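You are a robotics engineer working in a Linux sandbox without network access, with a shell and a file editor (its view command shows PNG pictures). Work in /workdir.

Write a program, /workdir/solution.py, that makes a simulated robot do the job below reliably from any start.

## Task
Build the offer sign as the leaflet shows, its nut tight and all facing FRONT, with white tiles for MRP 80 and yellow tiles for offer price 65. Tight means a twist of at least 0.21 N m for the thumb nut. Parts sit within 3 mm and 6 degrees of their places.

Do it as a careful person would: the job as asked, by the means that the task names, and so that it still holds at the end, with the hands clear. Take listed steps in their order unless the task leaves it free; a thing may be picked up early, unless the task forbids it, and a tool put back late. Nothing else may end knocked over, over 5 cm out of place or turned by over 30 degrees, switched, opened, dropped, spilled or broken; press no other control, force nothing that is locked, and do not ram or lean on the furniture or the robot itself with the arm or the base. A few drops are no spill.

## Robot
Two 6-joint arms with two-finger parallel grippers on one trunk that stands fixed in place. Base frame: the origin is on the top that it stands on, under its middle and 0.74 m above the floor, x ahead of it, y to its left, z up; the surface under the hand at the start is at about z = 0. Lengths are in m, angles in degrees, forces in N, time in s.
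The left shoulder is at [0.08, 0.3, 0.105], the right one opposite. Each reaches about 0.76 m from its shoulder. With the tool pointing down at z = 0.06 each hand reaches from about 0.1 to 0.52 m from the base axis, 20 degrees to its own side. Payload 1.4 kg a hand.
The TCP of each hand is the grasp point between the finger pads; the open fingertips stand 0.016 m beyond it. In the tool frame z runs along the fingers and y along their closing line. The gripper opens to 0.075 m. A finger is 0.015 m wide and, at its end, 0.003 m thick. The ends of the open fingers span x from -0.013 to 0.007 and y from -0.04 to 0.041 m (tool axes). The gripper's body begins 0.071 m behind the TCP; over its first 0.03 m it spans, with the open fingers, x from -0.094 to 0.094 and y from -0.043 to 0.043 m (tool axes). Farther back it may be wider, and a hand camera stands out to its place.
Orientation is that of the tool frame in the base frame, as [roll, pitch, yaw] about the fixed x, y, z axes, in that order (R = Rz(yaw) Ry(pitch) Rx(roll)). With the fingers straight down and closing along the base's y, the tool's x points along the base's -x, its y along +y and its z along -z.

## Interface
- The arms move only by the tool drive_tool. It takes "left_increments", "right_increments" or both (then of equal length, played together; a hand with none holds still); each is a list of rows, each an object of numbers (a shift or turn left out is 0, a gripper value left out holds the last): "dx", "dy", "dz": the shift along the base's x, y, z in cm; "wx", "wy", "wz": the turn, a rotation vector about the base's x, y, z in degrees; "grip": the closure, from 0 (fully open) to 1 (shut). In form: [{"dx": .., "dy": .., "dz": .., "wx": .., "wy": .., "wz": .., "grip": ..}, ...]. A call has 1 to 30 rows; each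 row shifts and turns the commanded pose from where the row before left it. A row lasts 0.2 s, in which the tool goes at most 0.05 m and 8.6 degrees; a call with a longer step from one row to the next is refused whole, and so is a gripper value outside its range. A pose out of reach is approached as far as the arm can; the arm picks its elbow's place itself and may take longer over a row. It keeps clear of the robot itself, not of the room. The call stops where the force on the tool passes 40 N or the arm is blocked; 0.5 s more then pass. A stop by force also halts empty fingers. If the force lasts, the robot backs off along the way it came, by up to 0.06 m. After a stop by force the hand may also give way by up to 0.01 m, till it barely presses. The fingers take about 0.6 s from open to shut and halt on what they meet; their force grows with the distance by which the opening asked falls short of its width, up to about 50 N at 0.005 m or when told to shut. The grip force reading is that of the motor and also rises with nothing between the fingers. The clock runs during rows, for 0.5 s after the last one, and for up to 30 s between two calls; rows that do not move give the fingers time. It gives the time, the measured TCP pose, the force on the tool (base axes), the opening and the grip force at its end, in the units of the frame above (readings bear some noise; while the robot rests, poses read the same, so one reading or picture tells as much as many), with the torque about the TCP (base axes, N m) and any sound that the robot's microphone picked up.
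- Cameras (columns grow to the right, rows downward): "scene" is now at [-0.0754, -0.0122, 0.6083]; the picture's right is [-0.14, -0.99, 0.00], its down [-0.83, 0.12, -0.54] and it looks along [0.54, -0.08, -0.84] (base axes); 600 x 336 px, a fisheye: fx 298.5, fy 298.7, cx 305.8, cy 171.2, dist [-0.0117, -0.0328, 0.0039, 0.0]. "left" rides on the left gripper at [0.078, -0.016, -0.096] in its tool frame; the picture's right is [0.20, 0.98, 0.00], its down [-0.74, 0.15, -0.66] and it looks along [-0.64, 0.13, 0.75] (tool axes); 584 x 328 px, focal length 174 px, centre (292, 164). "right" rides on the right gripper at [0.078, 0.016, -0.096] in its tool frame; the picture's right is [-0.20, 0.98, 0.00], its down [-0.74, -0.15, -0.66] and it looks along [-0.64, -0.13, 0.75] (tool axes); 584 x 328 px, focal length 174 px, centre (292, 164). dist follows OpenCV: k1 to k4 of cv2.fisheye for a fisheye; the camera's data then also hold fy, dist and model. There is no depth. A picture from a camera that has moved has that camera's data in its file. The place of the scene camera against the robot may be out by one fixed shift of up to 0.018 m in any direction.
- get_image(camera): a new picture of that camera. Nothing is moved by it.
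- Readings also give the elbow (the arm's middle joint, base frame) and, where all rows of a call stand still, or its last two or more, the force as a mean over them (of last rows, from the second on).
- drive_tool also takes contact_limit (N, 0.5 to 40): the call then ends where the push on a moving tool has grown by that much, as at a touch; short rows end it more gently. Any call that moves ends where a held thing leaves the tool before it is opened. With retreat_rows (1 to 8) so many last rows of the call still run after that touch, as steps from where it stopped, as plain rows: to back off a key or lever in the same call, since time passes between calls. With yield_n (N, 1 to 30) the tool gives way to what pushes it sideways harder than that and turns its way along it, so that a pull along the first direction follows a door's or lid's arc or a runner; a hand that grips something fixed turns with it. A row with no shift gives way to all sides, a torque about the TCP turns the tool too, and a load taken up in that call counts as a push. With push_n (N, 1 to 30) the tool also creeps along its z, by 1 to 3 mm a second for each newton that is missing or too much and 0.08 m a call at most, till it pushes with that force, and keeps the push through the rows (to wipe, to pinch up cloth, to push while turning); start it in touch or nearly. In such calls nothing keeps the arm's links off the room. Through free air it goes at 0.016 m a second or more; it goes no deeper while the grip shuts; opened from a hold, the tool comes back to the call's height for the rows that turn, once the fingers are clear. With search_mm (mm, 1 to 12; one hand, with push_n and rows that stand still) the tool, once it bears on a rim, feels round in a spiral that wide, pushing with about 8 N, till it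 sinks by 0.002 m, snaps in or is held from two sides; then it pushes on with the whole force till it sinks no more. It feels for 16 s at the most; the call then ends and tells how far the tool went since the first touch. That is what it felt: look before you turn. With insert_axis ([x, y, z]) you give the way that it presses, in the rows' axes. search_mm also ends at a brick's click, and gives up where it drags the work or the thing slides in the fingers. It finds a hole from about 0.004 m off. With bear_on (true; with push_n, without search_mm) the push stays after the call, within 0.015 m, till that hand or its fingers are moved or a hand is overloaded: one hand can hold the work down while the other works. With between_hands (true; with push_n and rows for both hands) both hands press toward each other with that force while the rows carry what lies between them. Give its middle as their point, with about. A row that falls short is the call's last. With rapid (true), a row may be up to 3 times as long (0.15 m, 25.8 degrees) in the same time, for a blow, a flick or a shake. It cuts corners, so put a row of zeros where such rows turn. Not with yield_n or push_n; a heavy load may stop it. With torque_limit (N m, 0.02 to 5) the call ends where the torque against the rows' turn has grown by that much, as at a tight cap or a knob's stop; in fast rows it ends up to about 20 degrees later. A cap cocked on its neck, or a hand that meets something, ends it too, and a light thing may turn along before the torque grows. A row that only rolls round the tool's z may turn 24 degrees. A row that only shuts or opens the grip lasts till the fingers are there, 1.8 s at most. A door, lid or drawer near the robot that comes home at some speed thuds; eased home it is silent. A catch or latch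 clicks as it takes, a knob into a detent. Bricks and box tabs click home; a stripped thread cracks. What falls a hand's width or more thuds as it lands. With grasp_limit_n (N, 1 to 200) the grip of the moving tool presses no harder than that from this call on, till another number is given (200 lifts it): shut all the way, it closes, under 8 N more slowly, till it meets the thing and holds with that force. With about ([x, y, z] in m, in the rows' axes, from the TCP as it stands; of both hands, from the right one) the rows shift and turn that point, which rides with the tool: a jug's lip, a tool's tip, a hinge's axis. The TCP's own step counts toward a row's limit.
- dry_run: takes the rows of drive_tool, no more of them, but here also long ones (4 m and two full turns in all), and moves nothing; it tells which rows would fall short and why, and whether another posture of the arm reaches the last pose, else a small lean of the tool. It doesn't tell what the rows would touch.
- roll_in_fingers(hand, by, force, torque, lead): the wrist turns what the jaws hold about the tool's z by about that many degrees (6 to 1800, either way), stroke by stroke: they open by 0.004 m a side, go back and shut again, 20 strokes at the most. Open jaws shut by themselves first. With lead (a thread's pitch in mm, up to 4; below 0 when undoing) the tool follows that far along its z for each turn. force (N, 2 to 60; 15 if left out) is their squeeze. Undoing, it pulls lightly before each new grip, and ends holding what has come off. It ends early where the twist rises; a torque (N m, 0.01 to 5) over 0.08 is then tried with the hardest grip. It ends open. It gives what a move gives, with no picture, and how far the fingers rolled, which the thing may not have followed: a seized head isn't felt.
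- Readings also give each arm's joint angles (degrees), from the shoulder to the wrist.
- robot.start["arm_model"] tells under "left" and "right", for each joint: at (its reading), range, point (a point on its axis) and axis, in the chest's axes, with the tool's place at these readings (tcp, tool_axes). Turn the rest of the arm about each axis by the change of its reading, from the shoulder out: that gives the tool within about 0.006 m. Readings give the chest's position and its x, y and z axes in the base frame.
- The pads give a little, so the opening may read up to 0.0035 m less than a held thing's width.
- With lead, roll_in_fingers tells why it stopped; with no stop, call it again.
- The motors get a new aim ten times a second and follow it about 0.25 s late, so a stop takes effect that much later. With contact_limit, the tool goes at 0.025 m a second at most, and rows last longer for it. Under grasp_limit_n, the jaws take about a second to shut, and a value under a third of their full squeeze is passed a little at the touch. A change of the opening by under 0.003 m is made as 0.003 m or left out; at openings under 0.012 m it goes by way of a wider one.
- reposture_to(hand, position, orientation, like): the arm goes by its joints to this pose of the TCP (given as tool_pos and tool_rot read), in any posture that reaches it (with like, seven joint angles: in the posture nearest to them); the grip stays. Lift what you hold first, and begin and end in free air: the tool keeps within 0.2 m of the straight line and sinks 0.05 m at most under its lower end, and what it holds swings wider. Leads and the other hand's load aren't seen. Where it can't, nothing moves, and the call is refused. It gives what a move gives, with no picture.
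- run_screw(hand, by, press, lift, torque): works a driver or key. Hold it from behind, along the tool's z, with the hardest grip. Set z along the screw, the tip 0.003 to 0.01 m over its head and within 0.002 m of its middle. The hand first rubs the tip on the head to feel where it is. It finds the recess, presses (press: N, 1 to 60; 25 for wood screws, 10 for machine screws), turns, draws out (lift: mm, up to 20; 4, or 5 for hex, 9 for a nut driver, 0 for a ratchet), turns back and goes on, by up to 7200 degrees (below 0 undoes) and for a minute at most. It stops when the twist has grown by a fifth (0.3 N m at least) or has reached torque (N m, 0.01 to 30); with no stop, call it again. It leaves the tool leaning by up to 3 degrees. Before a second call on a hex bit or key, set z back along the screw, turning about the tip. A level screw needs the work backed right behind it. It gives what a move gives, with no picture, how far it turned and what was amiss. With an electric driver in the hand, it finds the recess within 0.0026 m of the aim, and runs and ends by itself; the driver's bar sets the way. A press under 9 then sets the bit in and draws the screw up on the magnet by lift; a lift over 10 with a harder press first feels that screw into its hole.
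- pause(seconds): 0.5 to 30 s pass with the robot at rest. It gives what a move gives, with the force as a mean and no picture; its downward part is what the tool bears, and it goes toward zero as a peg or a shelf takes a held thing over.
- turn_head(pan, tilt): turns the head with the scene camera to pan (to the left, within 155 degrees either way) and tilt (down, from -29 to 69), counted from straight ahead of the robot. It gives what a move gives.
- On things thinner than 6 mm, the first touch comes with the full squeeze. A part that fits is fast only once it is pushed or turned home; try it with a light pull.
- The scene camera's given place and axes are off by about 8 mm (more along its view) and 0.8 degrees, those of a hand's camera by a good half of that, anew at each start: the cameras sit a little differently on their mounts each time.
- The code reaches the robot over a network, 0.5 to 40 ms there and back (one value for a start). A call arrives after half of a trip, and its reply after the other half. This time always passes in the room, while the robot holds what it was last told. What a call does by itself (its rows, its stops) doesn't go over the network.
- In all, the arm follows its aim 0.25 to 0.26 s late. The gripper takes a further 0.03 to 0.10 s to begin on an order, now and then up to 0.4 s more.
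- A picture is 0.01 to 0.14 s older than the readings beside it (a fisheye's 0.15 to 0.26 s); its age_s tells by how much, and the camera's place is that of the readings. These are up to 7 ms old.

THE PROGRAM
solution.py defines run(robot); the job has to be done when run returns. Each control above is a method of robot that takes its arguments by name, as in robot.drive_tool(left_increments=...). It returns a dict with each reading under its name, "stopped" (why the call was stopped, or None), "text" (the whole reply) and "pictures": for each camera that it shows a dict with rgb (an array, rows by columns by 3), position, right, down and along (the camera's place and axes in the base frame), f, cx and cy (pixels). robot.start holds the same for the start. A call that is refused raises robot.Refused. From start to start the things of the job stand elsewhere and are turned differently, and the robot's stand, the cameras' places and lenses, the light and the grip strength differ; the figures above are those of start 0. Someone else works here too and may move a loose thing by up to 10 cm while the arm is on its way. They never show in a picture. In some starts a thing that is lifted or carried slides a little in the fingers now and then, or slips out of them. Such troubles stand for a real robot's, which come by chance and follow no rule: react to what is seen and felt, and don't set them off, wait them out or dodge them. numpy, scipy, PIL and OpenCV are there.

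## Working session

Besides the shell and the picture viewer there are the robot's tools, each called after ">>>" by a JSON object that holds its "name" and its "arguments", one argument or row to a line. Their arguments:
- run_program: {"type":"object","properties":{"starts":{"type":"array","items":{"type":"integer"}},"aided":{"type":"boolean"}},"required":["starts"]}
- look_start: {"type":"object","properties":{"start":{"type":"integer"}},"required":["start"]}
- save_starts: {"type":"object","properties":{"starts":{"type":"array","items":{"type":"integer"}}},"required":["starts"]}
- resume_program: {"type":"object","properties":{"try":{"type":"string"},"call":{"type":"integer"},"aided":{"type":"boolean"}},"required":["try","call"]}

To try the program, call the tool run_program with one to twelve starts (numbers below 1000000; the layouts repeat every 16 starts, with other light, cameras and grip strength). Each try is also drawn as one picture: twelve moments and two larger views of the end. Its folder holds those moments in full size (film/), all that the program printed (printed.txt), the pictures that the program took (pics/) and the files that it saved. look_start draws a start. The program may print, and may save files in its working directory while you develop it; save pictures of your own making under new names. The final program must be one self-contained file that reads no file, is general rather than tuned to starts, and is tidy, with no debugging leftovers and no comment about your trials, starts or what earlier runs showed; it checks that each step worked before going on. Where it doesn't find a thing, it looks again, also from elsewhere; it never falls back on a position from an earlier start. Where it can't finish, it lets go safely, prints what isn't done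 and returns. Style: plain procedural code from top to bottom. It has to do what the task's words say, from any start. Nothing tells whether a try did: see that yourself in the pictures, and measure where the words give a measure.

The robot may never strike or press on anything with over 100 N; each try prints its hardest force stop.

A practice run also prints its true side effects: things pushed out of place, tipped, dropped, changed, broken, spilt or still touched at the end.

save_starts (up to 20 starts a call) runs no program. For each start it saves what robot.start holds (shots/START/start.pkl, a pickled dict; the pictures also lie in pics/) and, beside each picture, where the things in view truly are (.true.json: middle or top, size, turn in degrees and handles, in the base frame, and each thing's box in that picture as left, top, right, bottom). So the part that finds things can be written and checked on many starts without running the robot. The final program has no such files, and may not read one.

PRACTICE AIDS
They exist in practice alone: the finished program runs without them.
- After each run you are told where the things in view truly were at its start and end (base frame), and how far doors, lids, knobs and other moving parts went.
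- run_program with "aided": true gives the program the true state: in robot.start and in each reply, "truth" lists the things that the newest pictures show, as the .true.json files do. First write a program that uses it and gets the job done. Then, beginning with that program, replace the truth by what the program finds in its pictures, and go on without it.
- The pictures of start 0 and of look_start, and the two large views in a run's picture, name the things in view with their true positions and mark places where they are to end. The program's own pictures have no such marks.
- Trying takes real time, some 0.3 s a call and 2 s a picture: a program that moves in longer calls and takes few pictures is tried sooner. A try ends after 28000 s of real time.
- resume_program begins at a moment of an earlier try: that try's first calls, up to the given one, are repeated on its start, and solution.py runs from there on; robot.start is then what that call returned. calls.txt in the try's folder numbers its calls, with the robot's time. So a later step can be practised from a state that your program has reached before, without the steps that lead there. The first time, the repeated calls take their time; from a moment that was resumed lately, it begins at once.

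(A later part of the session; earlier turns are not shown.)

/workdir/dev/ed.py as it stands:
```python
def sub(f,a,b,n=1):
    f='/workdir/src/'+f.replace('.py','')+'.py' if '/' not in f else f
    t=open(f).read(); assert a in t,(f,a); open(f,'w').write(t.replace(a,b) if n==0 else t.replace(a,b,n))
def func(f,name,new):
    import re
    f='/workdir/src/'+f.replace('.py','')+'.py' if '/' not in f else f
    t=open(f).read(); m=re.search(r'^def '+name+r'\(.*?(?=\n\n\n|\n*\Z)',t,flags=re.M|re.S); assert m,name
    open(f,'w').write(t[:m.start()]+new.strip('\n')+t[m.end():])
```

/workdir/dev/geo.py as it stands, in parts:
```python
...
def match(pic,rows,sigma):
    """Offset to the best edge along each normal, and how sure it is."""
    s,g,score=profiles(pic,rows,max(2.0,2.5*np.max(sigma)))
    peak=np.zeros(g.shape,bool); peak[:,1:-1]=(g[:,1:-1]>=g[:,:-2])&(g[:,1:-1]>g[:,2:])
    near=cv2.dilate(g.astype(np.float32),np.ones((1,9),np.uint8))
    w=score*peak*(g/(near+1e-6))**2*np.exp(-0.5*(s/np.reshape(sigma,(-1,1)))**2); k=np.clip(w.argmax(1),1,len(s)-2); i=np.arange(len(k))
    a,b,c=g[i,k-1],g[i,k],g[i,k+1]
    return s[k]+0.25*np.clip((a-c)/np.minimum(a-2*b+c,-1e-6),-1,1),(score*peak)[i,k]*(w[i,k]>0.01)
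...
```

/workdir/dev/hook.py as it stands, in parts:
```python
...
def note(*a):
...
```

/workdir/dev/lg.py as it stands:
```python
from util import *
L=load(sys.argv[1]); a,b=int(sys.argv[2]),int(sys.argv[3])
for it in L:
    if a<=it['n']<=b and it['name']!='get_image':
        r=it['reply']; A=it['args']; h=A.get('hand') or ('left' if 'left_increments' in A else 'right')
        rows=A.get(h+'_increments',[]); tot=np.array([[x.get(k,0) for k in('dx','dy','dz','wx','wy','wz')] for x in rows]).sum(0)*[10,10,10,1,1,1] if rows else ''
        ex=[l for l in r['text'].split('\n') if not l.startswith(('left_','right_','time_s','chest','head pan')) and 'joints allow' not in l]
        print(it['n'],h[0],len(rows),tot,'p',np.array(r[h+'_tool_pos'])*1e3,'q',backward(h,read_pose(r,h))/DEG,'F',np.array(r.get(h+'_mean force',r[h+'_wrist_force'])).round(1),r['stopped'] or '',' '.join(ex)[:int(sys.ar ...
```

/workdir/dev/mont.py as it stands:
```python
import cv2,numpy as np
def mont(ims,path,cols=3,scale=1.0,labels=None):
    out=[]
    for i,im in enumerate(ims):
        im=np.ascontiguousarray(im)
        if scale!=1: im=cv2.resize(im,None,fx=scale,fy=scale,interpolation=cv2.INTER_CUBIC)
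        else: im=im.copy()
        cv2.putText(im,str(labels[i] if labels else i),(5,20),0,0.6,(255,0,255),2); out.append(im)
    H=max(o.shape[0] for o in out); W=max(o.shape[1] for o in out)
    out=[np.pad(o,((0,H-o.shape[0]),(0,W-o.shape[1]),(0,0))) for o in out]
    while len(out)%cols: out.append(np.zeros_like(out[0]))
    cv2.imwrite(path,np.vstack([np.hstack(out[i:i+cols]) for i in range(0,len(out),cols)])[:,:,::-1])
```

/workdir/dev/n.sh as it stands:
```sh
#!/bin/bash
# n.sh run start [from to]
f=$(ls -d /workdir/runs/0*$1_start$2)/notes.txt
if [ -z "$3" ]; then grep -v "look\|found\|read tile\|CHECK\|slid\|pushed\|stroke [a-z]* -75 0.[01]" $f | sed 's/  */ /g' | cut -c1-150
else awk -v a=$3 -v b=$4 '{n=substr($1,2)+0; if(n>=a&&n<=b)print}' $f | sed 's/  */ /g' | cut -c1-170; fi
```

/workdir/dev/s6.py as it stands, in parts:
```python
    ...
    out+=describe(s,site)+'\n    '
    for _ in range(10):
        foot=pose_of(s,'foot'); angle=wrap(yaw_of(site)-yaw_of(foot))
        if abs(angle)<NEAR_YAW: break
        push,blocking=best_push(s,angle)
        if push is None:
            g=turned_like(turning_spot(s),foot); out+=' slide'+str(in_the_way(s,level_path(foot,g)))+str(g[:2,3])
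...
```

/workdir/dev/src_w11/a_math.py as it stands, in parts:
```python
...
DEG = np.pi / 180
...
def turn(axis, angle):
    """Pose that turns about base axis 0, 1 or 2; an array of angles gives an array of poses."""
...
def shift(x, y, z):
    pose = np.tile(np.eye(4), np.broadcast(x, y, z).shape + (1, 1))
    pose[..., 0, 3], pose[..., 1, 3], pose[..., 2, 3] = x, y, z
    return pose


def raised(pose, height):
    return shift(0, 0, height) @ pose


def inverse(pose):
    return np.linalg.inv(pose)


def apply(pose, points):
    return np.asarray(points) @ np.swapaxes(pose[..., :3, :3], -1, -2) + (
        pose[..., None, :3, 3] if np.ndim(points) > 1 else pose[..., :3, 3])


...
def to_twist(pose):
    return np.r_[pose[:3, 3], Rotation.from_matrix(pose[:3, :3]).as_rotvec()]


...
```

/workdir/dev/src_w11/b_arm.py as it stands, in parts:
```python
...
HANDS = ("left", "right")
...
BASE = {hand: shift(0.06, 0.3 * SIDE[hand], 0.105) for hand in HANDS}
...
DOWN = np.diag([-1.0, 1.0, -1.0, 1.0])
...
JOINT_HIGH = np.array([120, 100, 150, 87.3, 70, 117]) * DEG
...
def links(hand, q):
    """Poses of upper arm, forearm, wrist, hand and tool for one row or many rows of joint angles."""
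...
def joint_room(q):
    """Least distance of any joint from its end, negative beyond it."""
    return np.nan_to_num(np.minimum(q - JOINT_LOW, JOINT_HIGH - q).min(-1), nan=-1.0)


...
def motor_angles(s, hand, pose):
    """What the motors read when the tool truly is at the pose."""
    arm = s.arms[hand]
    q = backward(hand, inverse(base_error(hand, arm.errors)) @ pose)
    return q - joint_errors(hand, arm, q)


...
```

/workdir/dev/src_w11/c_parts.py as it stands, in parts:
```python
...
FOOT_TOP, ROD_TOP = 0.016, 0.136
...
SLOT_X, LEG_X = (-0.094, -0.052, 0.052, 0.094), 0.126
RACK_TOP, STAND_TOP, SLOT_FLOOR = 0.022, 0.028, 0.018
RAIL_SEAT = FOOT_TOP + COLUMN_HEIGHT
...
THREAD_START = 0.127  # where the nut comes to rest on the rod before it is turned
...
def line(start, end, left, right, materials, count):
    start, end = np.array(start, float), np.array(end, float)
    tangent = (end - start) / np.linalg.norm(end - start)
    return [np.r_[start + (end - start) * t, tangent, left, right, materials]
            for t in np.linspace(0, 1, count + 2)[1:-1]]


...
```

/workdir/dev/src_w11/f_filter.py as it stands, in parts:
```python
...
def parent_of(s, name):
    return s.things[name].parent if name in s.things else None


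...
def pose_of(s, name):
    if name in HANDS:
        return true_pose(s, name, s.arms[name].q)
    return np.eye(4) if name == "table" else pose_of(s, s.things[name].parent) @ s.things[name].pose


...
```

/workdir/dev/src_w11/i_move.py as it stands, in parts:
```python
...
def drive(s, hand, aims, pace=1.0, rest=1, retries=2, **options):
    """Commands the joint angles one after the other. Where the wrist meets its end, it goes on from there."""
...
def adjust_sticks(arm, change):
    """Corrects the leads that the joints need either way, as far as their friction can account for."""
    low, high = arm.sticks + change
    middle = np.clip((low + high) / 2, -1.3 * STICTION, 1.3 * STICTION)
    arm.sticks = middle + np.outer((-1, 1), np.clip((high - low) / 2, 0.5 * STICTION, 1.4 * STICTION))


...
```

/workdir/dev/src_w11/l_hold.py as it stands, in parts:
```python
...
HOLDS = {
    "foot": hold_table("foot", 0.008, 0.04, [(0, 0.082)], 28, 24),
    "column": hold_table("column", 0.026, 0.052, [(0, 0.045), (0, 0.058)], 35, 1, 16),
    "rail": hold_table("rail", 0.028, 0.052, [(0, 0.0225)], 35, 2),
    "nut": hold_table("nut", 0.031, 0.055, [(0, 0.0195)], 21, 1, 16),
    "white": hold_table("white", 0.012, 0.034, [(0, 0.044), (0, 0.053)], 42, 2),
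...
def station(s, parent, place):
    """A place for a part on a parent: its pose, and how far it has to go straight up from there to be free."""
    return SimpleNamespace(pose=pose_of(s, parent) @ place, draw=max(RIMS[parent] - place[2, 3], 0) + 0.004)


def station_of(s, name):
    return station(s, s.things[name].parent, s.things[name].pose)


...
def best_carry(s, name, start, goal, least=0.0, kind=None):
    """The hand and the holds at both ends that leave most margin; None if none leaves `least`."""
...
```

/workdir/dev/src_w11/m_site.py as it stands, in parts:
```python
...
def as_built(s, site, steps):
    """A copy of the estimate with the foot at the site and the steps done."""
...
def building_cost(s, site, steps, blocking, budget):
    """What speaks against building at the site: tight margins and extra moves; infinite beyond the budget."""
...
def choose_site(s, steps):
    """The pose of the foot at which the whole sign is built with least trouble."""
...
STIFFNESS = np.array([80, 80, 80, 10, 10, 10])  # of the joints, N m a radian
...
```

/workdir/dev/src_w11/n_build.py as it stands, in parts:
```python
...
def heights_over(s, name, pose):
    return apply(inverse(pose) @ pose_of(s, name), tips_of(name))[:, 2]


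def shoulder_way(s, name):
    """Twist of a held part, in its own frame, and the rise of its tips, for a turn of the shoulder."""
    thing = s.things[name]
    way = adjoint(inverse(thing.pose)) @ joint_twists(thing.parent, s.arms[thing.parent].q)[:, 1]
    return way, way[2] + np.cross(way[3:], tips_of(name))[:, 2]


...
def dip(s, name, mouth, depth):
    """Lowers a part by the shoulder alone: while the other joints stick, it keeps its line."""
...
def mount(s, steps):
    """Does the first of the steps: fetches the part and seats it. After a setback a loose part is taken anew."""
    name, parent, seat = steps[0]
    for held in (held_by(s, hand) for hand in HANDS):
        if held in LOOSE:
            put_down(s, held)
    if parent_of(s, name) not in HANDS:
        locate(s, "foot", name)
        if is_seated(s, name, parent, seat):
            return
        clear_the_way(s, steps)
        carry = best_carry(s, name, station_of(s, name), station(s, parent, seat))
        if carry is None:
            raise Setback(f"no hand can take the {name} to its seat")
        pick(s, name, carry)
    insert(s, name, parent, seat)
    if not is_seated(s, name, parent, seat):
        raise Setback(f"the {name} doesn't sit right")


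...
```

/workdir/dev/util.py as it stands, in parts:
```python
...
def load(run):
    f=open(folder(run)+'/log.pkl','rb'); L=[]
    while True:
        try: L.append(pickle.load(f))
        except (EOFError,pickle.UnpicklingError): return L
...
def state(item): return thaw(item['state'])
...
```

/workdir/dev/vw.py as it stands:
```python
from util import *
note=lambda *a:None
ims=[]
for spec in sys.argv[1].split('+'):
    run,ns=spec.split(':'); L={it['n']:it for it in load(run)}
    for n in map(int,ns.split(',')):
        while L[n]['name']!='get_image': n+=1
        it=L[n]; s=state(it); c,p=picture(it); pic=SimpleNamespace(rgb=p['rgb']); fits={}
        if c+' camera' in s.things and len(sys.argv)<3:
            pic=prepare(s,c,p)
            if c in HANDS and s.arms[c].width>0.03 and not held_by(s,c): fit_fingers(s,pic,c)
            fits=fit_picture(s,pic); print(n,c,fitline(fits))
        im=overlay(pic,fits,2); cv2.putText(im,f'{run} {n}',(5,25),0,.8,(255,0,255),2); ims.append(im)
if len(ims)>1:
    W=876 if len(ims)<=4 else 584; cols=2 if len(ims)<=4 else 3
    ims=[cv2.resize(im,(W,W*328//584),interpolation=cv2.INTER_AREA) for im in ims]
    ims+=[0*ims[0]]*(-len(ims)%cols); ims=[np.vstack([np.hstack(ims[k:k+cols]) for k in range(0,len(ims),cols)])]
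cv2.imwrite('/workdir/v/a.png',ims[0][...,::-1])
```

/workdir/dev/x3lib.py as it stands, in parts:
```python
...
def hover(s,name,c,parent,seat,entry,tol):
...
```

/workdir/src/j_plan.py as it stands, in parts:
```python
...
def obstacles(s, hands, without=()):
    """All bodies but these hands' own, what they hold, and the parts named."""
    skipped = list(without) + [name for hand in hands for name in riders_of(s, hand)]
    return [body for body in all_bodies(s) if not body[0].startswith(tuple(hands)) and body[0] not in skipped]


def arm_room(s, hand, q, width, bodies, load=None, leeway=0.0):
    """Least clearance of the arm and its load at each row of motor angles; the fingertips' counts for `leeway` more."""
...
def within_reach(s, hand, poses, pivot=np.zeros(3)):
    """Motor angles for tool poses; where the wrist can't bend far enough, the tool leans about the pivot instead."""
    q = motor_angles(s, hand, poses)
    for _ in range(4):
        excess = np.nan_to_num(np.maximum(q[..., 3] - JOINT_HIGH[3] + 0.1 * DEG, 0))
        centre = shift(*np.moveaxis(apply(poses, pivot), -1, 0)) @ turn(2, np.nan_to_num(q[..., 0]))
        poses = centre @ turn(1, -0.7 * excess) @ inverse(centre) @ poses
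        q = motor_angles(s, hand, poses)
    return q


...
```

```bash
cd /workdir/dev && python lg.py 35/69 571 590 120 | cut -c1-200; python vw.py 35/69:573,574,576,633
```

```text
571 r 3 [-1.46  1.73 -4.24 -0.44  0.8   0.21] p [154.7 162.8 179.8] q [ 66.03  27.13  67.56  70.61 -22.94 115.28] F [4.1 6.2 3.3]  
572 r 3 [-0.35  0.34  0.01  0.05  0.1   0.02] p [155.1 162.6 179.7] q [ 65.97  27.13  67.58  70.61 -22.96 115.21] F [3.  5.  2.7]  
575 r 7 [  0.4    1.05 -14.17  -1.23   0.12   1.45] p [154.9 163.2 177. ] q [ 66.04  27.54  67.46  70.68 -22.89 115.12] F [-1.4 -2.4  0.4]  
577 r 3 [-0.23 -0.51 16.21  0.89 -0.4   0.  ] p [155.6 163.3 183.2] q [ 65.95  27.47  66.27  71.53 -22.95 115.12] F [-3.  -5.5 -4.4]  
578 r 3 [-0.57 -2.26  0.48  0.65  0.06 -1.17] p [155.1 162.1 179.8] q [ 65.98  27.3   67.18  71.15 -22.85 115.26] F [3.8 6.3 3.5]  
579 r 3 [ 1.78  3.57 -1.4   0.27 -0.25  0.03] p [155.4 162.5 179.6] q [ 65.92  27.44  67.05  71.15 -22.98 115.12] F [1.1 1.9 0.5]  
580 r 3 [-0.7  -2.15 -1.33 -0.83  0.58 -0.26] p [155.3 162.4 179.6] q [ 65.94  27.34  67.2   71.04 -22.95 115.25] F [2.8 4.7 1.9]  
581 r 3 [ 0.03  0.01  0.01 -0.06  0.09 -0.3 ] p [155.3 162.4 179.5] q [ 65.94  27.34  67.23  71.02 -22.95 115.25] F [2.9 4.8 3. ]  
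582 r 3 [ 0.07  0.06 -0.09 -0.03  0.05 -0.11] p [155.3 162.3 179.5] q [ 65.93  27.32  67.27  71.01 -22.95 115.24] F [3.  5.  2.6]  
583 r 3 [ 0.11 -0.    0.01 -0.05  0.07 -0.17] p [155.7 162.9 179.1] q [ 65.93  27.38  67.27  70.84 -22.91 115.28] F [4.3 7.  3.7]  
588 r 7 [  0.06   1.5  -13.99  -0.97  -0.16   1.88] p [155.3 162.7 178.4] q [ 65.95  27.38  67.43  70.76 -22.96 115.09] F [-0.2  0.2  2.3]  
590 r 3 [-0.51 -1.15 16.83  1.09 -0.49  0.  ] p [155.7 162.7 182.8] q [ 65.89  27.43  66.41  71.56 -23.   115.02] F [-3.5 -5.9 -4.4]  
573 right foot:1.00 rail:1.00 stan:0.63 head:0.79 t2:1.00
574 left foot:0.72 rail:0.91 rack:0.54 stan:1.00 head:0.80 nut:0.58 t0:0.90 t1:0.39! t2:0.61
576 left foot:0.73 rail:0.85 rack:0.67 stan:1.00 head:0.79 nut:0.66 t0:0.99 t1:0.11! t2:0.78
633 left foot:0.77 rail:0.95 rack:0.41! stan:1.00 head:0.78 nut:0.58 t0:0.06! t1:0.16! t2:0.92 t4:0.12! t5:0.05!
```

View /workdir/v/a.png

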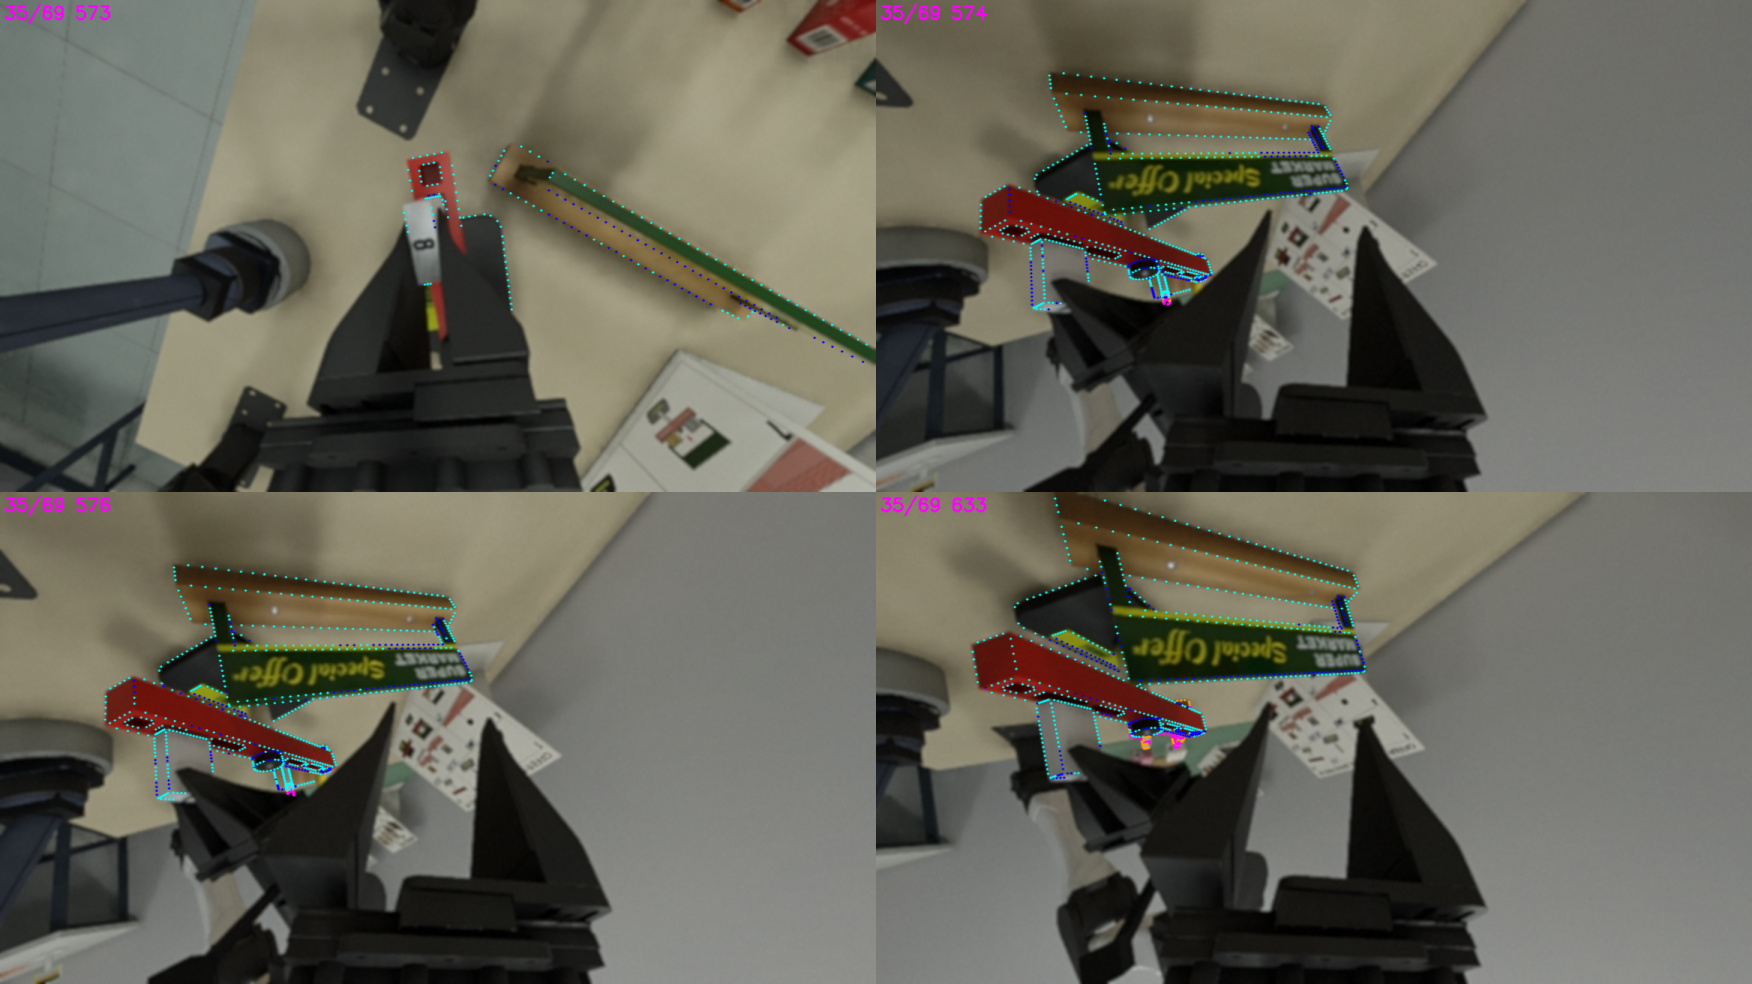

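```bash
cd /workdir/dev && cat > t28.py <<'EOF'
from util import *
import util
util.note=lambda *a:None
run,a,b=sys.argv[1],int(sys.argv[2]),int(sys.argv[3]); hand=sys.argv[4]
for it in load(run):
    if a<=it['n']<=b and it['state'] and list(it['reply']['pictures'])[0]!=hand:
        s=state(it); arm=s.arms[hand]
        print(it['n'],'q',(arm.q/DEG)[1:4],'lead',((arm.aim-arm.q)/DEG)[1:4],'sticks',(arm.sticks/DEG)[:,1:4].ravel())
EOF
python t28.py 35/69 555 660 right | cut -c1-150; cat > t29.py <<'EOF'
import glob,re,sys,collections,numpy as np
out=collections.defaultdict(list)
for f in sorted(glob.glob('/workdir/runs/03[2-9]_start*/notes.txt')+glob.glob('/workdir/runs/04*_start*/notes.txt')):
    run=f.split('/')[-2]
    if int(run[:3])<int(sys.argv[1]): continue
    T=[re.sub(' +',' ',x) for x in open(f) if 'look' not in x and 'CHECK' not in x]
    for k,l in enumerate(T[:-1]):
        m=re.match(r'#(\d+) \S+ dip (\w+) \[(.*?)\] F=\[(.*?)\]',l)
        if m:
            name=[re.search(r'PICK (\w+)',x)[1] for x in T[:k] if 'PICK' in x][-1]
            z=float(m[3].split()[2]); F=float(m[4].split()[2]); out[name].append((z,F,'NOT IN' in T[k+1],f'{int(run[:3])}/{run[9:]}:{m[1]}'))
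for k,v in out.items():
    z=np.array([a[0] for a in v]); print(k,len(v),'z pct',np.percentile(z,[10,50,90]).round(1),'not in',sum(a[2] for a in v),' '.join(f'{a[3]}={a[0]}/{a[1]}' for a in v if a[2] and not a[3].startswith('35/69')))
EOF
python t29.py 32
```

```text
566 q [28.54 63.62 74.48] lead [-1.57  0.78 -1.05] sticks [-1.25 -1.08 -0.98  0.26  0.92  0.45]
570 q [27.09 67.57 70.65] lead [-1.31  0.16 -0.39] sticks [-1.25 -1.08 -0.98  0.26  0.92  0.45]
574 q [27.13 67.58 70.61] lead [-0.49 -0.1  -0.27] sticks [-1.25 -1.08 -0.98  0.26  0.92  0.45]
576 q [27.54 67.46 70.68] lead [ 0.91  0.04 -0.33] sticks [-1.25 -1.08 -0.98  0.26  0.92  0.45]
585 q [27.38 67.27 70.84] lead [-0.56 -0.08 -0.1 ] sticks [-1.25 -1.08 -0.98  0.26  0.92  0.45]
587 q [27.38 67.27 70.84] lead [-0.56 -0.08 -0.1 ] sticks [-1.25 -1.08 -0.98  0.26  0.92  0.45]
589 q [27.38 67.43 70.76] lead [ 1.25 -0.24 -0.19] sticks [-1.25 -1.08 -0.98  0.26  0.92  0.45]
599 q [27.3  67.33 70.73] lead [-0.5  -0.26 -0.19] sticks [-1.25 -1.17 -0.81  0.26  0.59  0.49]
602 q [27.31 67.34 70.74] lead [-0.5  -0.29 -0.17] sticks [-1.25 -1.17 -0.81  0.26  0.59  0.49]
604 q [27.35 67.45 70.62] lead [ 1.21 -0.4  -0.04] sticks [-1.25 -1.17 -0.81  0.26  0.59  0.49]
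609 q [27.46 66.57 71.45] lead [ 0.37 -1.78  0.95] sticks [-1.25 -1.17 -0.81  0.26  0.59  0.49]
616 q [26.77 68.44 69.91] lead [-0.44 -0.37 -0.09] sticks [-1.25 -1.17 -0.81  0.26  0.59  0.49]
621 q [26.85 68.29 70.01] lead [-0.53 -0.2  -0.25] sticks [-1.25 -1.17 -0.81  0.26  0.59  0.49]
623 q [26.94 68.27 70.  ] lead [ 1.23 -0.26 -0.15] sticks [-1.25 -1.17 -0.81  0.26  0.59  0.49]
628 q [26.97 67.86 70.37] lead [-0.53 -0.16 -0.85] sticks [-1.25 -1.17 -0.83  0.26  0.59  0.49]
631 q [26.93 68.01 70.1 ] lead [ 0.44 -0.44  0.09] sticks [-1.25 -1.17 -0.83  0.26  0.59  0.49]
633 q [26.87 68.25 69.75] lead [ 1.54 -0.53  0.18] sticks [-1.25 -1.17 -0.83  0.26  0.59  0.49]
646 q [26.71 68.65 69.74] lead [-0.37  0.09 -0.04] sticks [-1.25 -1.19 -0.83  0.26  0.19  0.49]
652 q [26.68 68.67 69.72] lead [-0.49 -0.49 -0.17] sticks [-1.25 -1.19 -0.83  0.26  0.19  0.49]
654 q [26.76 68.69 69.72] lead [ 1.23 -0.52 -0.17] sticks [-1.25 -1.19 -0.83  0.26  0.19  0.49]
column 123 z pct [-6.2 -4.6  0.8] not in 42 33/58:222=1.1/9.5 33/58:282=-1.9/6.1 33/58:339=0.6/7.9 33/58:353=-0.0/8.0 33/58:412=1.0/6.3 33/58:433=0.7/8.2 33/58:478=0.8/9.2 33/58:488=-0.9/6.0 33/58:530=1.0/7.6 33/58:543=0.1/7.0 33/58:588=0.7/7.2 33/58:636=1.2/10.8 33/58:657=0.6/9.7 33/58:727=1.7/9.9 33/58:752=0.2/8.3 33/58:809=1.4/9.0 33/58:833=0.6/8.4 33/58:919=0.3/6.8 33/58:937=1.0/8.5 33/58:972=1.9/9.5 33/58:987=0.8/7.3 33/58:1022=0.8/7.1 33/58:1038=0.6/7.2 33/59:206=0.6/5.9 33/59:219=0.1/7.0 33/59:307=0.3/5.5 33/59:349=-0.6/6.0 33/59:406=-0.2/7.3 33/59:416=0.2/8.8 33/59:468=1.2/7.7 33/59:503=1.0/8.5 33/59:512=-0.3/7.0 33/59:559=0.4/7.4 33/59:569=-0.6/6.8 33/59:637=0.5/7.3 33/59:700=0.5/7.3 33/59:763=0.8/7.0 33/59:812=0.1/7.6 33/59:851=-0.1/6.6 33/59:860=-0.3/6.8 33/59:903=0.3/7.4 33/59:917=-0.9/7.4
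rail 55 z pct [-6.8 -5.1 -3.5] not in 2 32/44:487=-0.1/1.0 33/54:460=1.6/2.4
nut 39 z pct [-6.8 -4.8 -3.1] not in 2 32/6:356=-1.8/1.3
tile 153 z pct [-6.2 -4.6 -0.6] not in 22 34/66:627=2.7/8.8 34/66:640=1.9/8.4 34/66:657=1.7/7.4 34/71:621=0.2/0.9 34/71:679=-0.5/1.0 34/71:734=-0.2/2.0 34/71:741=0.1/1.0
header 48 z pct [-9.8 -5.1 -1. ] not in 15 32/45:767=-0.5/0.1 32/45:804=-1.1/-1.0 32/45:837=-0.7/-1.4 32/49:572=0.2/1.8 34/10:599=-2.0/1.0 34/51:707=-2.5/-2.9 34/51:734=-1.9/-2.0 34/51:754=-2.3/-2.8 34/51:771=-1.5/-1.1 34/65:548=-1.7/1.8 34/72:1054=-1.3/-2.5 34/72:1073=-0.7/-3.8 34/72:1088=-0.5/1.2 34/73:889=-2.0/-4.0 35/81:678=-3.7/-1.7
```

```bash
cd /workdir/dev && python - <<'EOF'
from ed import *
func('n_build','dip','''def dip(s, name, mouth, depth):
    """Lowers a part by the shoulder alone: while the other joints stick, it keeps its line.

    Where the shoulder stays short, it is pressed on by a few newtons more.
    """
    hand, levers = parent_of(s, name), -shoulder_way(s, name)[1]
    arm, sink, shoulder = s.arms[hand], ((heights_over(s, name, mouth) + depth) / levers).max(), np.eye(6)[1]
    goal, lead = arm.q[1] + sink, shoulder * (sink + arm.sticks[1, 1] - arm.sticks[:, 1].mean())
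    drive(s, hand, [arm.q + arm.sticks.mean(0) + share * lead for share in (0.4, 0.6, 0.8, 1)], rest=3)
    for _ in range(3):
        if goal - arm.q[1] < 0.2 * sink:
            adjust_sticks(arm, np.outer((0, 0.5), shoulder * (arm.aim - arm.q - arm.sticks[1])))
            break
        drive(s, hand, [arm.aim + shoulder * min(goal - arm.q[1], 1.5 * levers.mean() / STIFFNESS[1])], rest=3)
    note("dip", hand, inverse(mouth) @ pose_of(s, name), s)
''')
EOF
cat > t30.py <<'EOF'
from util import *
import util
util.note=lambda *a:None
L=load('35/75')
for n in (91,420):
    it=[i for i in L if i['state'] and i['n']>=n][0]; s=state(it)
    steps = [("column", "foot", shift(0, 0, FOOT_TOP)), ("rail", "foot", shift(0, 0, RAIL_SEAT)), ("nut", "foot", shift(0, 0, THREAD_START))]
    steps += [(name, "rail", shift(x, 0, SLOT_FLOOR)) for name, x in zip(['tile 2','tile 0','tile 4','tile 3'], SLOT_X)]+[("header", "rail", shift(0, 0, SLOT_FLOOR))]
    print(it['n'],to_twist(pose_of(s,'foot'))*U,to_twist(pose_of(s,'rack'))*U,[ (a.errors[:12]*np.r_[U,[57.3]*6]).round(1) for a in s.arms.values()])
    for k in range(3,8):
        name,parent,seat=steps[k]; t=as_built(s,pose_of(s,'foot'),steps[:k])
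        for clut in (1,0):
            if not clut: t.clutter=None
            a,b=station_of(t,name),station(t,parent,seat)
            print(name,clut,[c and (c.hand,round(c.margin,2),(to_twist(c.hold@DOWN)*U).round()[[2,4,5]]) for c in (best_carry(t,name,*e,least=-1) for e in ((a,b),(a,a),(b,b)))])
EOF
python t30.py | sed 's/np.float64//g; s/array//g'
```

```text
91 [ 193.8  -119.33    0.01   -0.      0.     82.6 ] [ 318.12 -389.88   -0.03    0.01   -0.01  -90.05] [([ 3.9, -2.7, -0.1,  0. , -0.8, -0.1, -0.3,  0.2,  0.2,  2.3, -2.8, -0.7]), ([-11.2,   3. ,  -0.7,   0.1,  -0.8,   0.2,   0.6,  -0.1,  -0.2,  -1.2,   2.3,  -2.1])]
tile 2 1 [('right', (0.95), ([ 44., -28.,   0.])), ('right', (1.0), ([44.,  0.,  0.])), ('right', (0.95), ([ 44., -28.,   0.]))]
tile 2 0 [('right', (0.95), ([ 44., -28.,   0.])), ('right', (1.0), ([44.,  0.,  0.])), ('right', (0.95), ([ 44., -28.,   0.]))]
tile 0 1 [('right', (0.95), ([ 53., -14.,   0.])), ('right', (1.0), ([ 53.,   0., 180.])), ('right', (1.0), ([ 44., -14.,   0.]))]
tile 0 0 [('right', (0.95), ([ 53., -14.,   0.])), ('right', (1.0), ([ 53.,   0., 180.])), ('right', (1.0), ([ 44., -14.,   0.]))]
tile 4 1 [('right', (1.0), ([ 53., -14.,   0.])), ('right', (1.0), ([53., -7.,  0.])), ('right', (1.0), ([44., -7.,  0.]))]
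tile 4 0 [('right', (1.0), ([ 53., -14.,   0.])), ('right', (1.0), ([53., -7.,  0.])), ('right', (1.0), ([44., -7.,  0.]))]
tile 3 1 [('right', (0.93), ([44., -7.,  0.])), ('right', (1.0), ([44.,  0.,  0.])), ('right', (1.0), ([ 44., -14.,   0.]))]
tile 3 0 [('right', (0.93), ([44., -7.,  0.])), ('right', (1.0), ([44.,  0.,  0.])), ('right', (1.0), ([ 44., -14.,   0.]))]
header 1 [('right', (1.0), ([ 95., -35.,   0.])), ('left', (1.0), ([108.,  -7.,   0.])), ('right', (0.75), ([120., -28.,   0.]))]
header 0 [('right', (1.0), ([ 95., -35.,   0.])), ('left', (1.0), ([108.,  -7.,   0.])), ('right', (0.75), ([120., -28.,   0.]))]
420 [ 194.01 -119.49    0.05    0.     -0.05   82.69] [ 318.11 -389.76   -0.03    0.     -0.01  -90.01] [([ 3.8, -3.6, -1.7, -0.1, -1. , -0.1, -0.6,  0.1, -0.1,  2.5, -3.2, -0.9]), ([-10.7,   3.1,  -1.8,   0.1,  -0.9,   0.2,   0.5,  -0.2,  -0.2,  -1.1,   2.2,  -2.2])]
tile 2 1 [None, ('right', (1.0), ([44.,  0.,  0.])), ('left', (1.0), ([ 53.,  -0., 168.]))]
tile 2 0 [None, ('right', (1.0), ([44.,  0.,  0.])), ('left', (1.0), ([ 53.,  -0., 168.]))]
tile 0 1 [('right', (0.9), ([ 53., -14.,   0.])), ('right', (1.0), ([ 53.,   0., 180.])), ('right', (1.0), ([ 44., -14.,   0.]))]
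tile 0 0 [('right', (0.9), ([ 53., -14.,   0.])), ('right', (1.0), ([ 53.,   0., 180.])), ('right', (1.0), ([ 44., -14.,   0.]))]
tile 4 1 [('right', (1.0), ([ 53., -14.,   0.])), ('right', (1.0), ([53., -7.,  0.])), ('right', (1.0), ([44., -7.,  0.]))]
tile 4 0 [('right', (1.0), ([ 53., -14.,   0.])), ('right', (1.0), ([53., -7.,  0.])), ('right', (1.0), ([44., -7.,  0.]))]
tile 3 1 [('right', (0.89), ([44., -7.,  0.])), ('right', (1.0), ([44.,  0.,  0.])), ('right', (1.0), ([ 44., -14.,   0.]))]
tile 3 0 [('right', (0.89), ([44., -7.,  0.])), ('right', (1.0), ([44.,  0.,  0.])), ('right', (1.0), ([ 44., -14.,   0.]))]
header 1 [('right', (0.95), ([ 95., -35.,   0.])), ('left', (1.0), ([108.,  -7.,   0.])), ('right', (0.7), ([120., -28.,   0.]))]
header 0 [('right', (0.95), ([ 95., -35.,   0.])), ('left', (1.0), ([108.,  -7.,   0.])), ('right', (0.7), ([120., -28.,   0.]))]
```

```bash
cd /workdir/dev && cat > t31.py <<'EOF'
from util import *
import util
util.note=lambda *a:None
L=load('35/75')
for n in (91,420):
    it=[i for i in L if i['state'] and i['n']>=n][0]; s=state(it)
    steps = [("column", "foot", shift(0, 0, FOOT_TOP)), ("rail", "foot", shift(0, 0, RAIL_SEAT)), ("nut", "foot", shift(0, 0, THREAD_START))]
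    t=as_built(s,pose_of(s,'foot'),steps); b=station(t,'rail',shift(SLOT_X[0],0,SLOT_FLOOR)); kind=HOLDS['white']; hand='right'
    for row in range(len(kind.holds)):
        tool=b.pose@kind.holds[row,0]; q=motor_angles(t,hand,tool)
        if joint_room(q)>0:
            qq=within_reach(t,hand,raised(tool,np.array([0,.3,.6,1])*kind.hover[row]))
            out=apply(turn(2,-qq[:,0])@inverse(BASE[hand])@links(hand,qq)[3],np.zeros(3))[:,0]
            print((to_twist(kind.holds[row,0]@DOWN)*U).round()[[2,4,5]],(q/DEG).round(),(joint_room(qq)/DEG).round(1),out.round(3),arm_room(t,hand,qq,kind.opening,obstacles(t,HANDS,['tile 2']),leeway=.008).round(3))
    print()
EOF
python t31.py
```

```text
[ 44. -42.   0.] [  2. -35. 127.  81. -43. -74.] [ 6.5  2.6 -0.1 -0.5] [0.12 0.12 0.12 0.1 ] [ 0.02  0.04  0.04 -1.  ]
[ 44. -35.   0.] [ 10. -35. 125.  79. -35. -65.] [ 8.6  4.7  0.8 -0.2] [0.13 0.13 0.13 0.11] [ 0.02  0.04  0.04 -1.  ]
[ 44. -28.   0.] [ 18. -33. 123.  78. -27. -58.] [ 9.1  5.1  1.2 -0.2] [0.14 0.14 0.14 0.12] [0.02 0.04 0.04 0.04]
[ 44. -21.   0.] [ 26. -30. 120.  79. -20. -52.] [ 8.4  4.4  0.4 -0.2] [0.15 0.15 0.15 0.13] [ 0.02  0.04  0.04 -1.  ]
[ 44. -14.   0.] [ 32. -26. 118.  80. -13. -47.] [ 7.   2.8 -0.  -0.4] [0.16 0.16 0.15 0.13] [ 0.02  0.04  0.04 -1.  ]
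[44. -7.  0.] [ 37. -22. 116.  82.  -8. -42.] [ 4.9  0.7 -0.2 -0.6] [0.17 0.17 0.16 0.14] [ 0.02  0.04 -1.   -1.  ]
[44.  0.  0.] [ 41. -17. 114.  85.  -3. -38.] [ 2.5 -0.1 -0.5 -0.8] [0.19 0.18 0.16 0.14] [ 0.02  0.04 -1.   -1.  ]
[ 44.   0. 179.] [  0. -33. 126.  87. -16. 101.] [ 0.8 -0.4 -0.8 -1. ] [0.12 0.11 0.1  0.08] [ 0.02 -1.   -1.   -1.  ]
[ 44.   0. 177.] [ -8. -34. 129.  86. -23.  92.] [ 1.3 -0.4 -0.9 -1.2] [0.12 0.11 0.1  0.08] [ 0.02 -1.   -1.   -1.  ]
[ 44.   0. 175.] [-16. -32. 132.  86. -30.  84.] [ 1.  -0.5 -1.1 -1.5] [0.12 0.11 0.1  0.08] [ 0.02 -1.   -1.   -1.  ]
[ 44.   0. 172.] [-22. -30. 134.  87. -36.  76.] [ 0.3 -0.9 -1.6 -2.1] [0.12 0.11 0.1  0.08] [ 0.02 -1.   -1.   -1.  ]
[ 53. -42.   0.] [  2. -35. 124.  83. -43. -74.] [ 4.8  1.2 -0.2 -0.5] [0.12 0.12 0.12 0.1 ] [ 0.03  0.04  0.04 -1.  ]
[ 53. -35.   0.] [ 10. -34. 122.  81. -35. -65.] [ 6.8  3.2  0.1 -0.3] [0.13 0.13 0.13 0.11] [ 0.03  0.04  0.04 -1.  ]
[ 53. -28.   0.] [ 18. -32. 120.  80. -27. -58.] [ 7.3  3.7  0.1 -0.2] [0.14 0.14 0.14 0.12] [ 0.03  0.04  0.04 -1.  ]
[ 53. -21.   0.] [ 25. -29. 118.  81. -20. -52.] [ 6.6  3.   0.  -0.3] [0.15 0.15 0.14 0.13] [ 0.03  0.04  0.04 -1.  ]
[ 53. -14.   0.] [ 32. -26. 116.  82. -13. -47.] [ 5.1  1.3 -0.1 -0.4] [0.16 0.16 0.15 0.13] [ 0.03  0.04  0.04 -1.  ]
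[53. -7.  0.] [ 37. -22. 114.  84.  -8. -42.] [ 3.   0.  -0.3 -0.6] [0.17 0.17 0.15 0.14] [ 0.03  0.04 -1.   -1.  ]
[53.  0.  0.] [ 41. -17. 112.  87.  -3. -38.] [ 0.5 -0.3 -0.6 -0.9] [0.19 0.17 0.16 0.14] [ 0.03 -1.   -1.   -1.  ]

[ 44. -42.   0.] [  2. -35. 126.  81. -43. -74.] [ 6.1  2.2 -0.1 -0.5] [0.12 0.12 0.12 0.1 ] [ 0.02  0.04  0.04 -1.  ]
[ 44. -35.   0.] [ 10. -34. 125.  79. -35. -65.] [ 8.2  4.3  0.4 -0.3] [0.13 0.13 0.13 0.11] [ 0.02  0.04  0.04 -1.  ]
[ 44. -28.   0.] [ 18. -33. 122.  79. -27. -58.] [ 8.7  4.8  0.9 -0.2] [0.14 0.14 0.14 0.12] [ 0.02  0.04  0.04 -1.  ]
[ 44. -21.   0.] [ 25. -30. 120.  79. -20. -52.] [ 8.1  4.1  0.1 -0.3] [0.15 0.15 0.15 0.13] [ 0.02  0.04  0.04 -1.  ]
[ 44. -14.   0.] [ 32. -26. 118.  81. -13. -47.] [ 6.7  2.5 -0.  -0.4] [0.16 0.16 0.15 0.13] [ 0.02  0.04  0.04 -1.  ]
[44. -7.  0.] [ 37. -22. 116.  83.  -7. -42.] [ 4.6  0.4 -0.3 -0.6] [0.17 0.17 0.16 0.14] [ 0.02  0.04 -1.   -1.  ]
[44.  0.  0.] [ 41. -17. 114.  85.  -3. -38.] [ 2.2 -0.2 -0.5 -0.8] [0.19 0.18 0.16 0.14] [ 0.02  0.04 -1.   -1.  ]
[ 44.   0. 179.] [  0. -33. 126.  87. -16. 101.] [ 0.5 -0.4 -0.8 -1. ] [0.12 0.11 0.1  0.08] [ 0.02 -1.   -1.   -1.  ]
[ 44.   0. 177.] [ -8. -33. 129.  86. -23.  92.] [ 1.  -0.4 -0.9 -1.2] [0.12 0.11 0.1  0.08] [ 0.02 -1.   -1.   -1.  ]
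[ 44.   0. 175.] [-16. -32. 131.  87. -30.  84.] [ 0.7 -0.6 -1.2 -1.6] [0.12 0.11 0.1  0.08] [ 0.02 -1.   -1.   -1.  ]
[ 53. -42.   0.] [  2. -34. 124.  83. -43. -74.] [ 4.3  0.8 -0.2 -0.5] [0.12 0.12 0.12 0.1 ] [ 0.03  0.04  0.04 -1.  ]
[ 53. -35.   0.] [ 10. -34. 122.  81. -35. -65.] [ 6.4  2.9  0.  -0.3] [0.13 0.13 0.13 0.11] [ 0.03  0.04  0.04 -1.  ]
[ 53. -28.   0.] [ 18. -32. 120.  80. -27. -58.] [ 6.9  3.4  0.1 -0.2] [0.14 0.14 0.14 0.12] [ 0.03  0.04  0.04 -1.  ]
[ 53. -21.   0.] [ 25. -29. 118.  81. -20. -52.] [ 6.3  2.6  0.  -0.3] [0.15 0.15 0.14 0.12] [ 0.03  0.04  0.04 -1.  ]
[ 53. -14.   0.] [ 32. -26. 116.  83. -13. -47.] [ 4.8  1.  -0.1 -0.4] [0.16 0.16 0.15 0.13] [ 0.03  0.04  0.04 -1.  ]
[53. -7.  0.] [ 37. -22. 114.  85.  -7. -42.] [ 2.7 -0.  -0.3 -0.6] [0.17 0.17 0.15 0.13] [ 0.03  0.04 -1.   -1.  ]
[53.  0.  0.] [ 41. -17. 112.  87.  -3. -38.] [ 0.2 -0.3 -0.6 -0.9] [0.19 0.17 0.16 0.14] [ 0.03 -1.   -1.   -1.  ]
```

```bash
cd /workdir/dev && cat > t32.py <<'EOF'
from util import *
import util
util.note=lambda *a:None
for run,n in (('35/75',39),('35/87',39),('35/78',39)):
    it=[i for i in load(run) if i['state'] and i['n']>=n][0]; s=state(it)
    steps = [("column", "foot", shift(0, 0, FOOT_TOP)), ("rail", "foot", shift(0, 0, RAIL_SEAT)), ("nut", "foot", shift(0, 0, THREAD_START))]
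    steps += [(name, "rail", shift(x, 0, SLOT_FLOOR)) for name, x in zip(['tile 2','tile 0','tile 4','tile 3'], SLOT_X)]+[("header", "rail", shift(0, 0, SLOT_FLOOR))]
    t=time.time(); site=choose_site(s,steps); print(run,(to_twist(site)*U).round(),building_cost(s,site,steps,[],20).round(2),'%.1f s'%(time.time()-t))
EOF
python t32.py; python - <<'EOF'
from ed import *
sub('j_plan','''    for _ in range(4):
        excess = np.nan_to_num(np.maximum(q[..., 3] - JOINT_HIGH[3] + 0.1 * DEG, 0))
''','''    for _ in range(10):
        excess = np.nan_to_num(np.maximum(q[..., 3] - JOINT_HIGH[3] + 0.1 * DEG, 0))
        if excess.max() < 0.1 * DEG:
            break
''')
sub('n_build','''        carry = best_carry(s, name, station_of(s, name), station(s, parent, seat))
''','''        ends = station_of(s, name), station(s, parent, seat)
        carry = best_carry(s, name, *ends) or best_carry(s, name, *ends, -0.3)
''')
EOF
python t32.py; python t30.py | grep "tile 2 1" | sed 's/np.float64//g; s/array//g'; ./n.sh 35 87 119 146 | cut -c1-170; python lg.py 35/87 131 141 300
```

```text
tile 2 1 [('right', (0.95), ([ 44., -28.,   0.])), ('right', (1.0), ([44.,  0.,  0.])), ('right', (0.95), ([ 44., -28.,   0.]))]
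tile 2 1 [('right', (0.89), ([ 44., -28.,   0.])), ('right', (1.0), ([44.,  0.,  0.])), ('right', (0.89), ([ 44., -28.,   0.]))]
#119 181s look scene rack:0.95 stan:0.82 foot:0.72 rail:0.97 nut:1.00 colu:1.00
#119 187s PUSH left [-41.7 -71.4 20. 0. 0. 150. ] [ 5.1 26.2 -0. -0. -0. -22. ]
#124 192s look left foot:1.00 rack:0.94 t0:0.45 t1:0.57 t2:0.69 t3:0.77 t4:0.75 t5:1.00
#126 195s look left foot:0.95 rack:0.91 t0:0.35! t1:0.57 t2:0.62 t3:0.71 t4:0.62 t5:1.00
#130 197s pushed left F=[ 5.6 -9.4 -0.3] T=[0.02, 0.1, 0.06] w=3.3 2 0 2.5 [-12.53 12.07 1.5 ]
#131 198s pushed left F=[ 7. -10. -1.] T=[0.01, 0.08, 0.05] w=3.2 2 0 5 [-11.53 11.53 1.95]
#132 198s pushed left F=[ 6.9 -10.9 -1.1] T=[-0.13, 0.01, 0.08] w=3.0 2 0 7.47 [-7.78 9.61 -0.21]
#133 199s pushed left F=[ 7.1 -10.4 0.4] T=[-0.06, 0.06, 0.06] w=2.9 2 0 9.21 [-4.74 7.33 -1.5 ]
#134 200s pushed left F=[ 7.8 -12.2 1.9] T=[-0.06, 0.1, 0.08] w=2.5 2 1 10.8 [-3.85 6.83 -1.51]
#135 201s pushed left F=[ 7.3 -12.8 2.1] T=[-0.22, -0.02, 0.14] w=2.5 3 2 11.3 [-0.54 3.06 -4.24]
#138 203s SETBACK the left arm stopped: stopped in row 3 (left hand): the arm was blocked (hand on something outside); the commanded pose is now the measured one 
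#145 208s look scene rack:0.95 stan:0.88 foot:0.75 rail:0.97 nut:1.00 colu:1.00
#146 210s look scene rack:0.95 stan:0.91 foot:0.76 rail:0.97 nut:1.00 colu:1.00
#146 218s site 1 [159.8 55.7 0. 0. 0. -26.7] 1.47 3.58 []
#146 224s PUSH left [-47.7 -70.7 20. 0. 0. -15. ] [ 5.1 26.2 -0. 0. -0. -22. ]
131 l 5 [-8.2  21.73 -3.33  4.91  1.83  0.62] p [ 173.5 -101.3   23.6] q [-80.3   28.55  92.42  52.62  -0.09  91.02] F [  7. -10.  -1.]  
132 l 4 [-7.1  13.82 -1.68  3.25  1.58  0.41] p [169.1 -98.8  25.5] q [-80.65  28.11  92.49  53.5    0.4   90.92] F [  6.9 -10.9  -1.1]  
133 l 5 [-6.63 15.93 -3.07  3.86  1.72  0.48] p [166.  -96.5  26.7] q [-80.83  27.85  92.47  54.29   0.88  90.79] F [  7.1 -10.4   0.4]  
134 l 4 [-4.26 11.72 -3.17  2.98  1.1   0.35] p [165.1 -96.   26.7] q [-80.86  27.78  92.54  54.4    1.08  90.85] F [  7.8 -12.2   1.9]  
135 l 4 [-8.92 14.72  2.83  1.84  0.99 -2.88] p [156.1 -89.6  29.4] q [-81.84  25.79  94.81  54.36   1.41  92.34] F [  7.3 -12.8   2.1]  
136 l 4 [-4.    8.54 -1.4   1.01  0.39 -2.56] p [153.9 -88.   30.4] q [-82.13  25.33  95.25  54.59   1.38  93.26] F [  8.6 -13.4   3. ]  left hand out of reach, approached as far as the arm can: row 2 (row 2: the arm would meet the robot's body; short by 0.005 m and 1.0 degrees)
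137 l 4 [ 0.  0.  0.  0. -0. -0.] p [153.9 -88.   30.4] q [-82.13  25.31  95.27  54.59   1.39  93.37] F [  7.7 -13.3   3.4]  
138 l 3 [ 6.52 -5.93  1.12  0.97  0.06 -0.25] p [155.4 -86.4  32.9] q [-81.84  25.81  93.84  56.75   1.48  94.38] F [ 0.3 -0.3  0.8] stopped in row 3 (left hand): the arm was blocked (hand on something outside); the commanded pose is now the measured one stops so far: 1 stopped in row 3 (left hand): the arm was blocked (hand on something outside); the commanded pose is now the measured one
139 l 1 [0 0 0 0 0 0] p [156.3 -95.9  34.5] q [-81.86  25.79  93.69  54.73   1.58  94.6 ] F [ 0.4 -0.8 -0.4]  stops so far: 1
140 l 6 [ 1.36 -9.48 39.12 -2.81 -0.4  -0.  ] p [156.  -90.7  57.1] q [-81.82  25.13  89.21  61.67   1.53  94.59] F [-0.2  1.6 -3.4]  stops so far: 1
141 r 1 [0 0 0 0 0 0] p [ 338.2 -461.3  308.1] q [-30.03  -9.99  79.1   65.59   0.19   0.19] F [ 0.3  0.  -0.1]  stops so far: 1Traceback (most recent call last):
  File "/workdir/dev/t32.py", line 8, in <module>
    t=time.time(); site=choose_site(s,steps); print(run,(to_twist(site)*U).round(),building_cost(s,site,steps,[],20).round(2),'%.1f s'%(time.time()-t))
                        ~~~~~~~~~~~^^^^^^^^^
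  File "/workdir/src/m_site.py", line 108, in choose_site
    raise Setback("there is no place to build the sign")
util.Setback: there is no place to build the sign
Traceback (most recent call last):
  File "/workdir/dev/t32.py", line 8, in <module>
    t=time.time(); site=choose_site(s,steps); print(run,(to_twist(site)*U).round(),building_cost(s,site,steps,[],20).round(2),'%.1f s'%(time.time()-t))
                        ~~~~~~~~~~~^^^^^^^^^
  File "/workdir/src/m_site.py", line 108, in choose_site
    raise Setback("there is no place to build the sign")
util.Setback: there is no place to build the sign
```

```bash
cd /workdir/dev && sed -i "s/it=\[i for i in load(run) if i\['state'\] and i\['n'\]>=n\]\[0\]; s=state(it)/s=state([i for i in load(run) if i['state'] and i['n']<=n][-1]); print([(a.q\/DEG).round() for a in s.arms.values()])/" t32.py && ./n.sh 35 75 36 40 | cut -c1-100; python t32.py 2>&1 | tail -5; ./n.sh 35 75 | head -3
```

```text
#37 70s look right rail:0.99 rack:1.00 t3:0.87 t4:0.68 t5:1.00
#37 70s rail front 1 0 0
#39 96s site 143 [ 203.4 -121.3 0. 0. 0. 82.4] 1.25 3.19 ['column']
#39 102s PICK column right 1 [ 0. 0. 58. 0. 0. 45.]
    t=time.time(); site=choose_site(s,steps); print(run,(to_twist(site)*U).round(),building_cost(s,site,steps,[],20).round(2),'%.1f s'%(time.time()-t))
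                        ~~~~~~~~~~~^^^^^^^^^
  File "/workdir/src/m_site.py", line 108, in choose_site
    raise Setback("there is no place to build the sign")
util.Setback: there is no place to build the sign
#37 70s rail front 1 0 0
#39 96s site 143 [ 203.4 -121.3 0. 0. 0. 82.4] 1.25 3.19 ['column']
#39 102s PICK column right 1 [ 0. 0. 58. 0. 0. 45.]
```

```bash
cd /workdir/dev && sed -i "s/; print(\[(a.q.*$/\n    for h in HANDS: s.arms[h].q=PARKED[h].copy()/" t32.py && python t32.py 2>&1 | tail -5; sed -i 's/for _ in range(10):\n        excess/XX/' ../src/j_plan.py; cp ../src/j_plan.py /tmp/j.py; sed -i 's/    for _ in range(10):/    for _ in range(4):/' ../src/j_plan.py; python t32.py 2>&1 | tail -5; cp /tmp/j.py ../src/j_plan.py
```

```text
35/75 [ 203. -121.    0.    0.    0.   82.] 1.93 5.9 s
35/87 [187.  48.   0.   0.   0. -23.] 2.76 5.8 s
35/78 [ 204. -107.    0.    0.    0.  -83.] 2.29 5.1 s
35/75 [ 203. -121.    0.    0.    0.   82.] 1.93 5.5 s
35/87 [187.  48.   0.   0.   0. -23.] 2.76 5.4 s
35/78 [ 204. -107.    0.    0.    0.  -83.] 2.29 5.0 s
```

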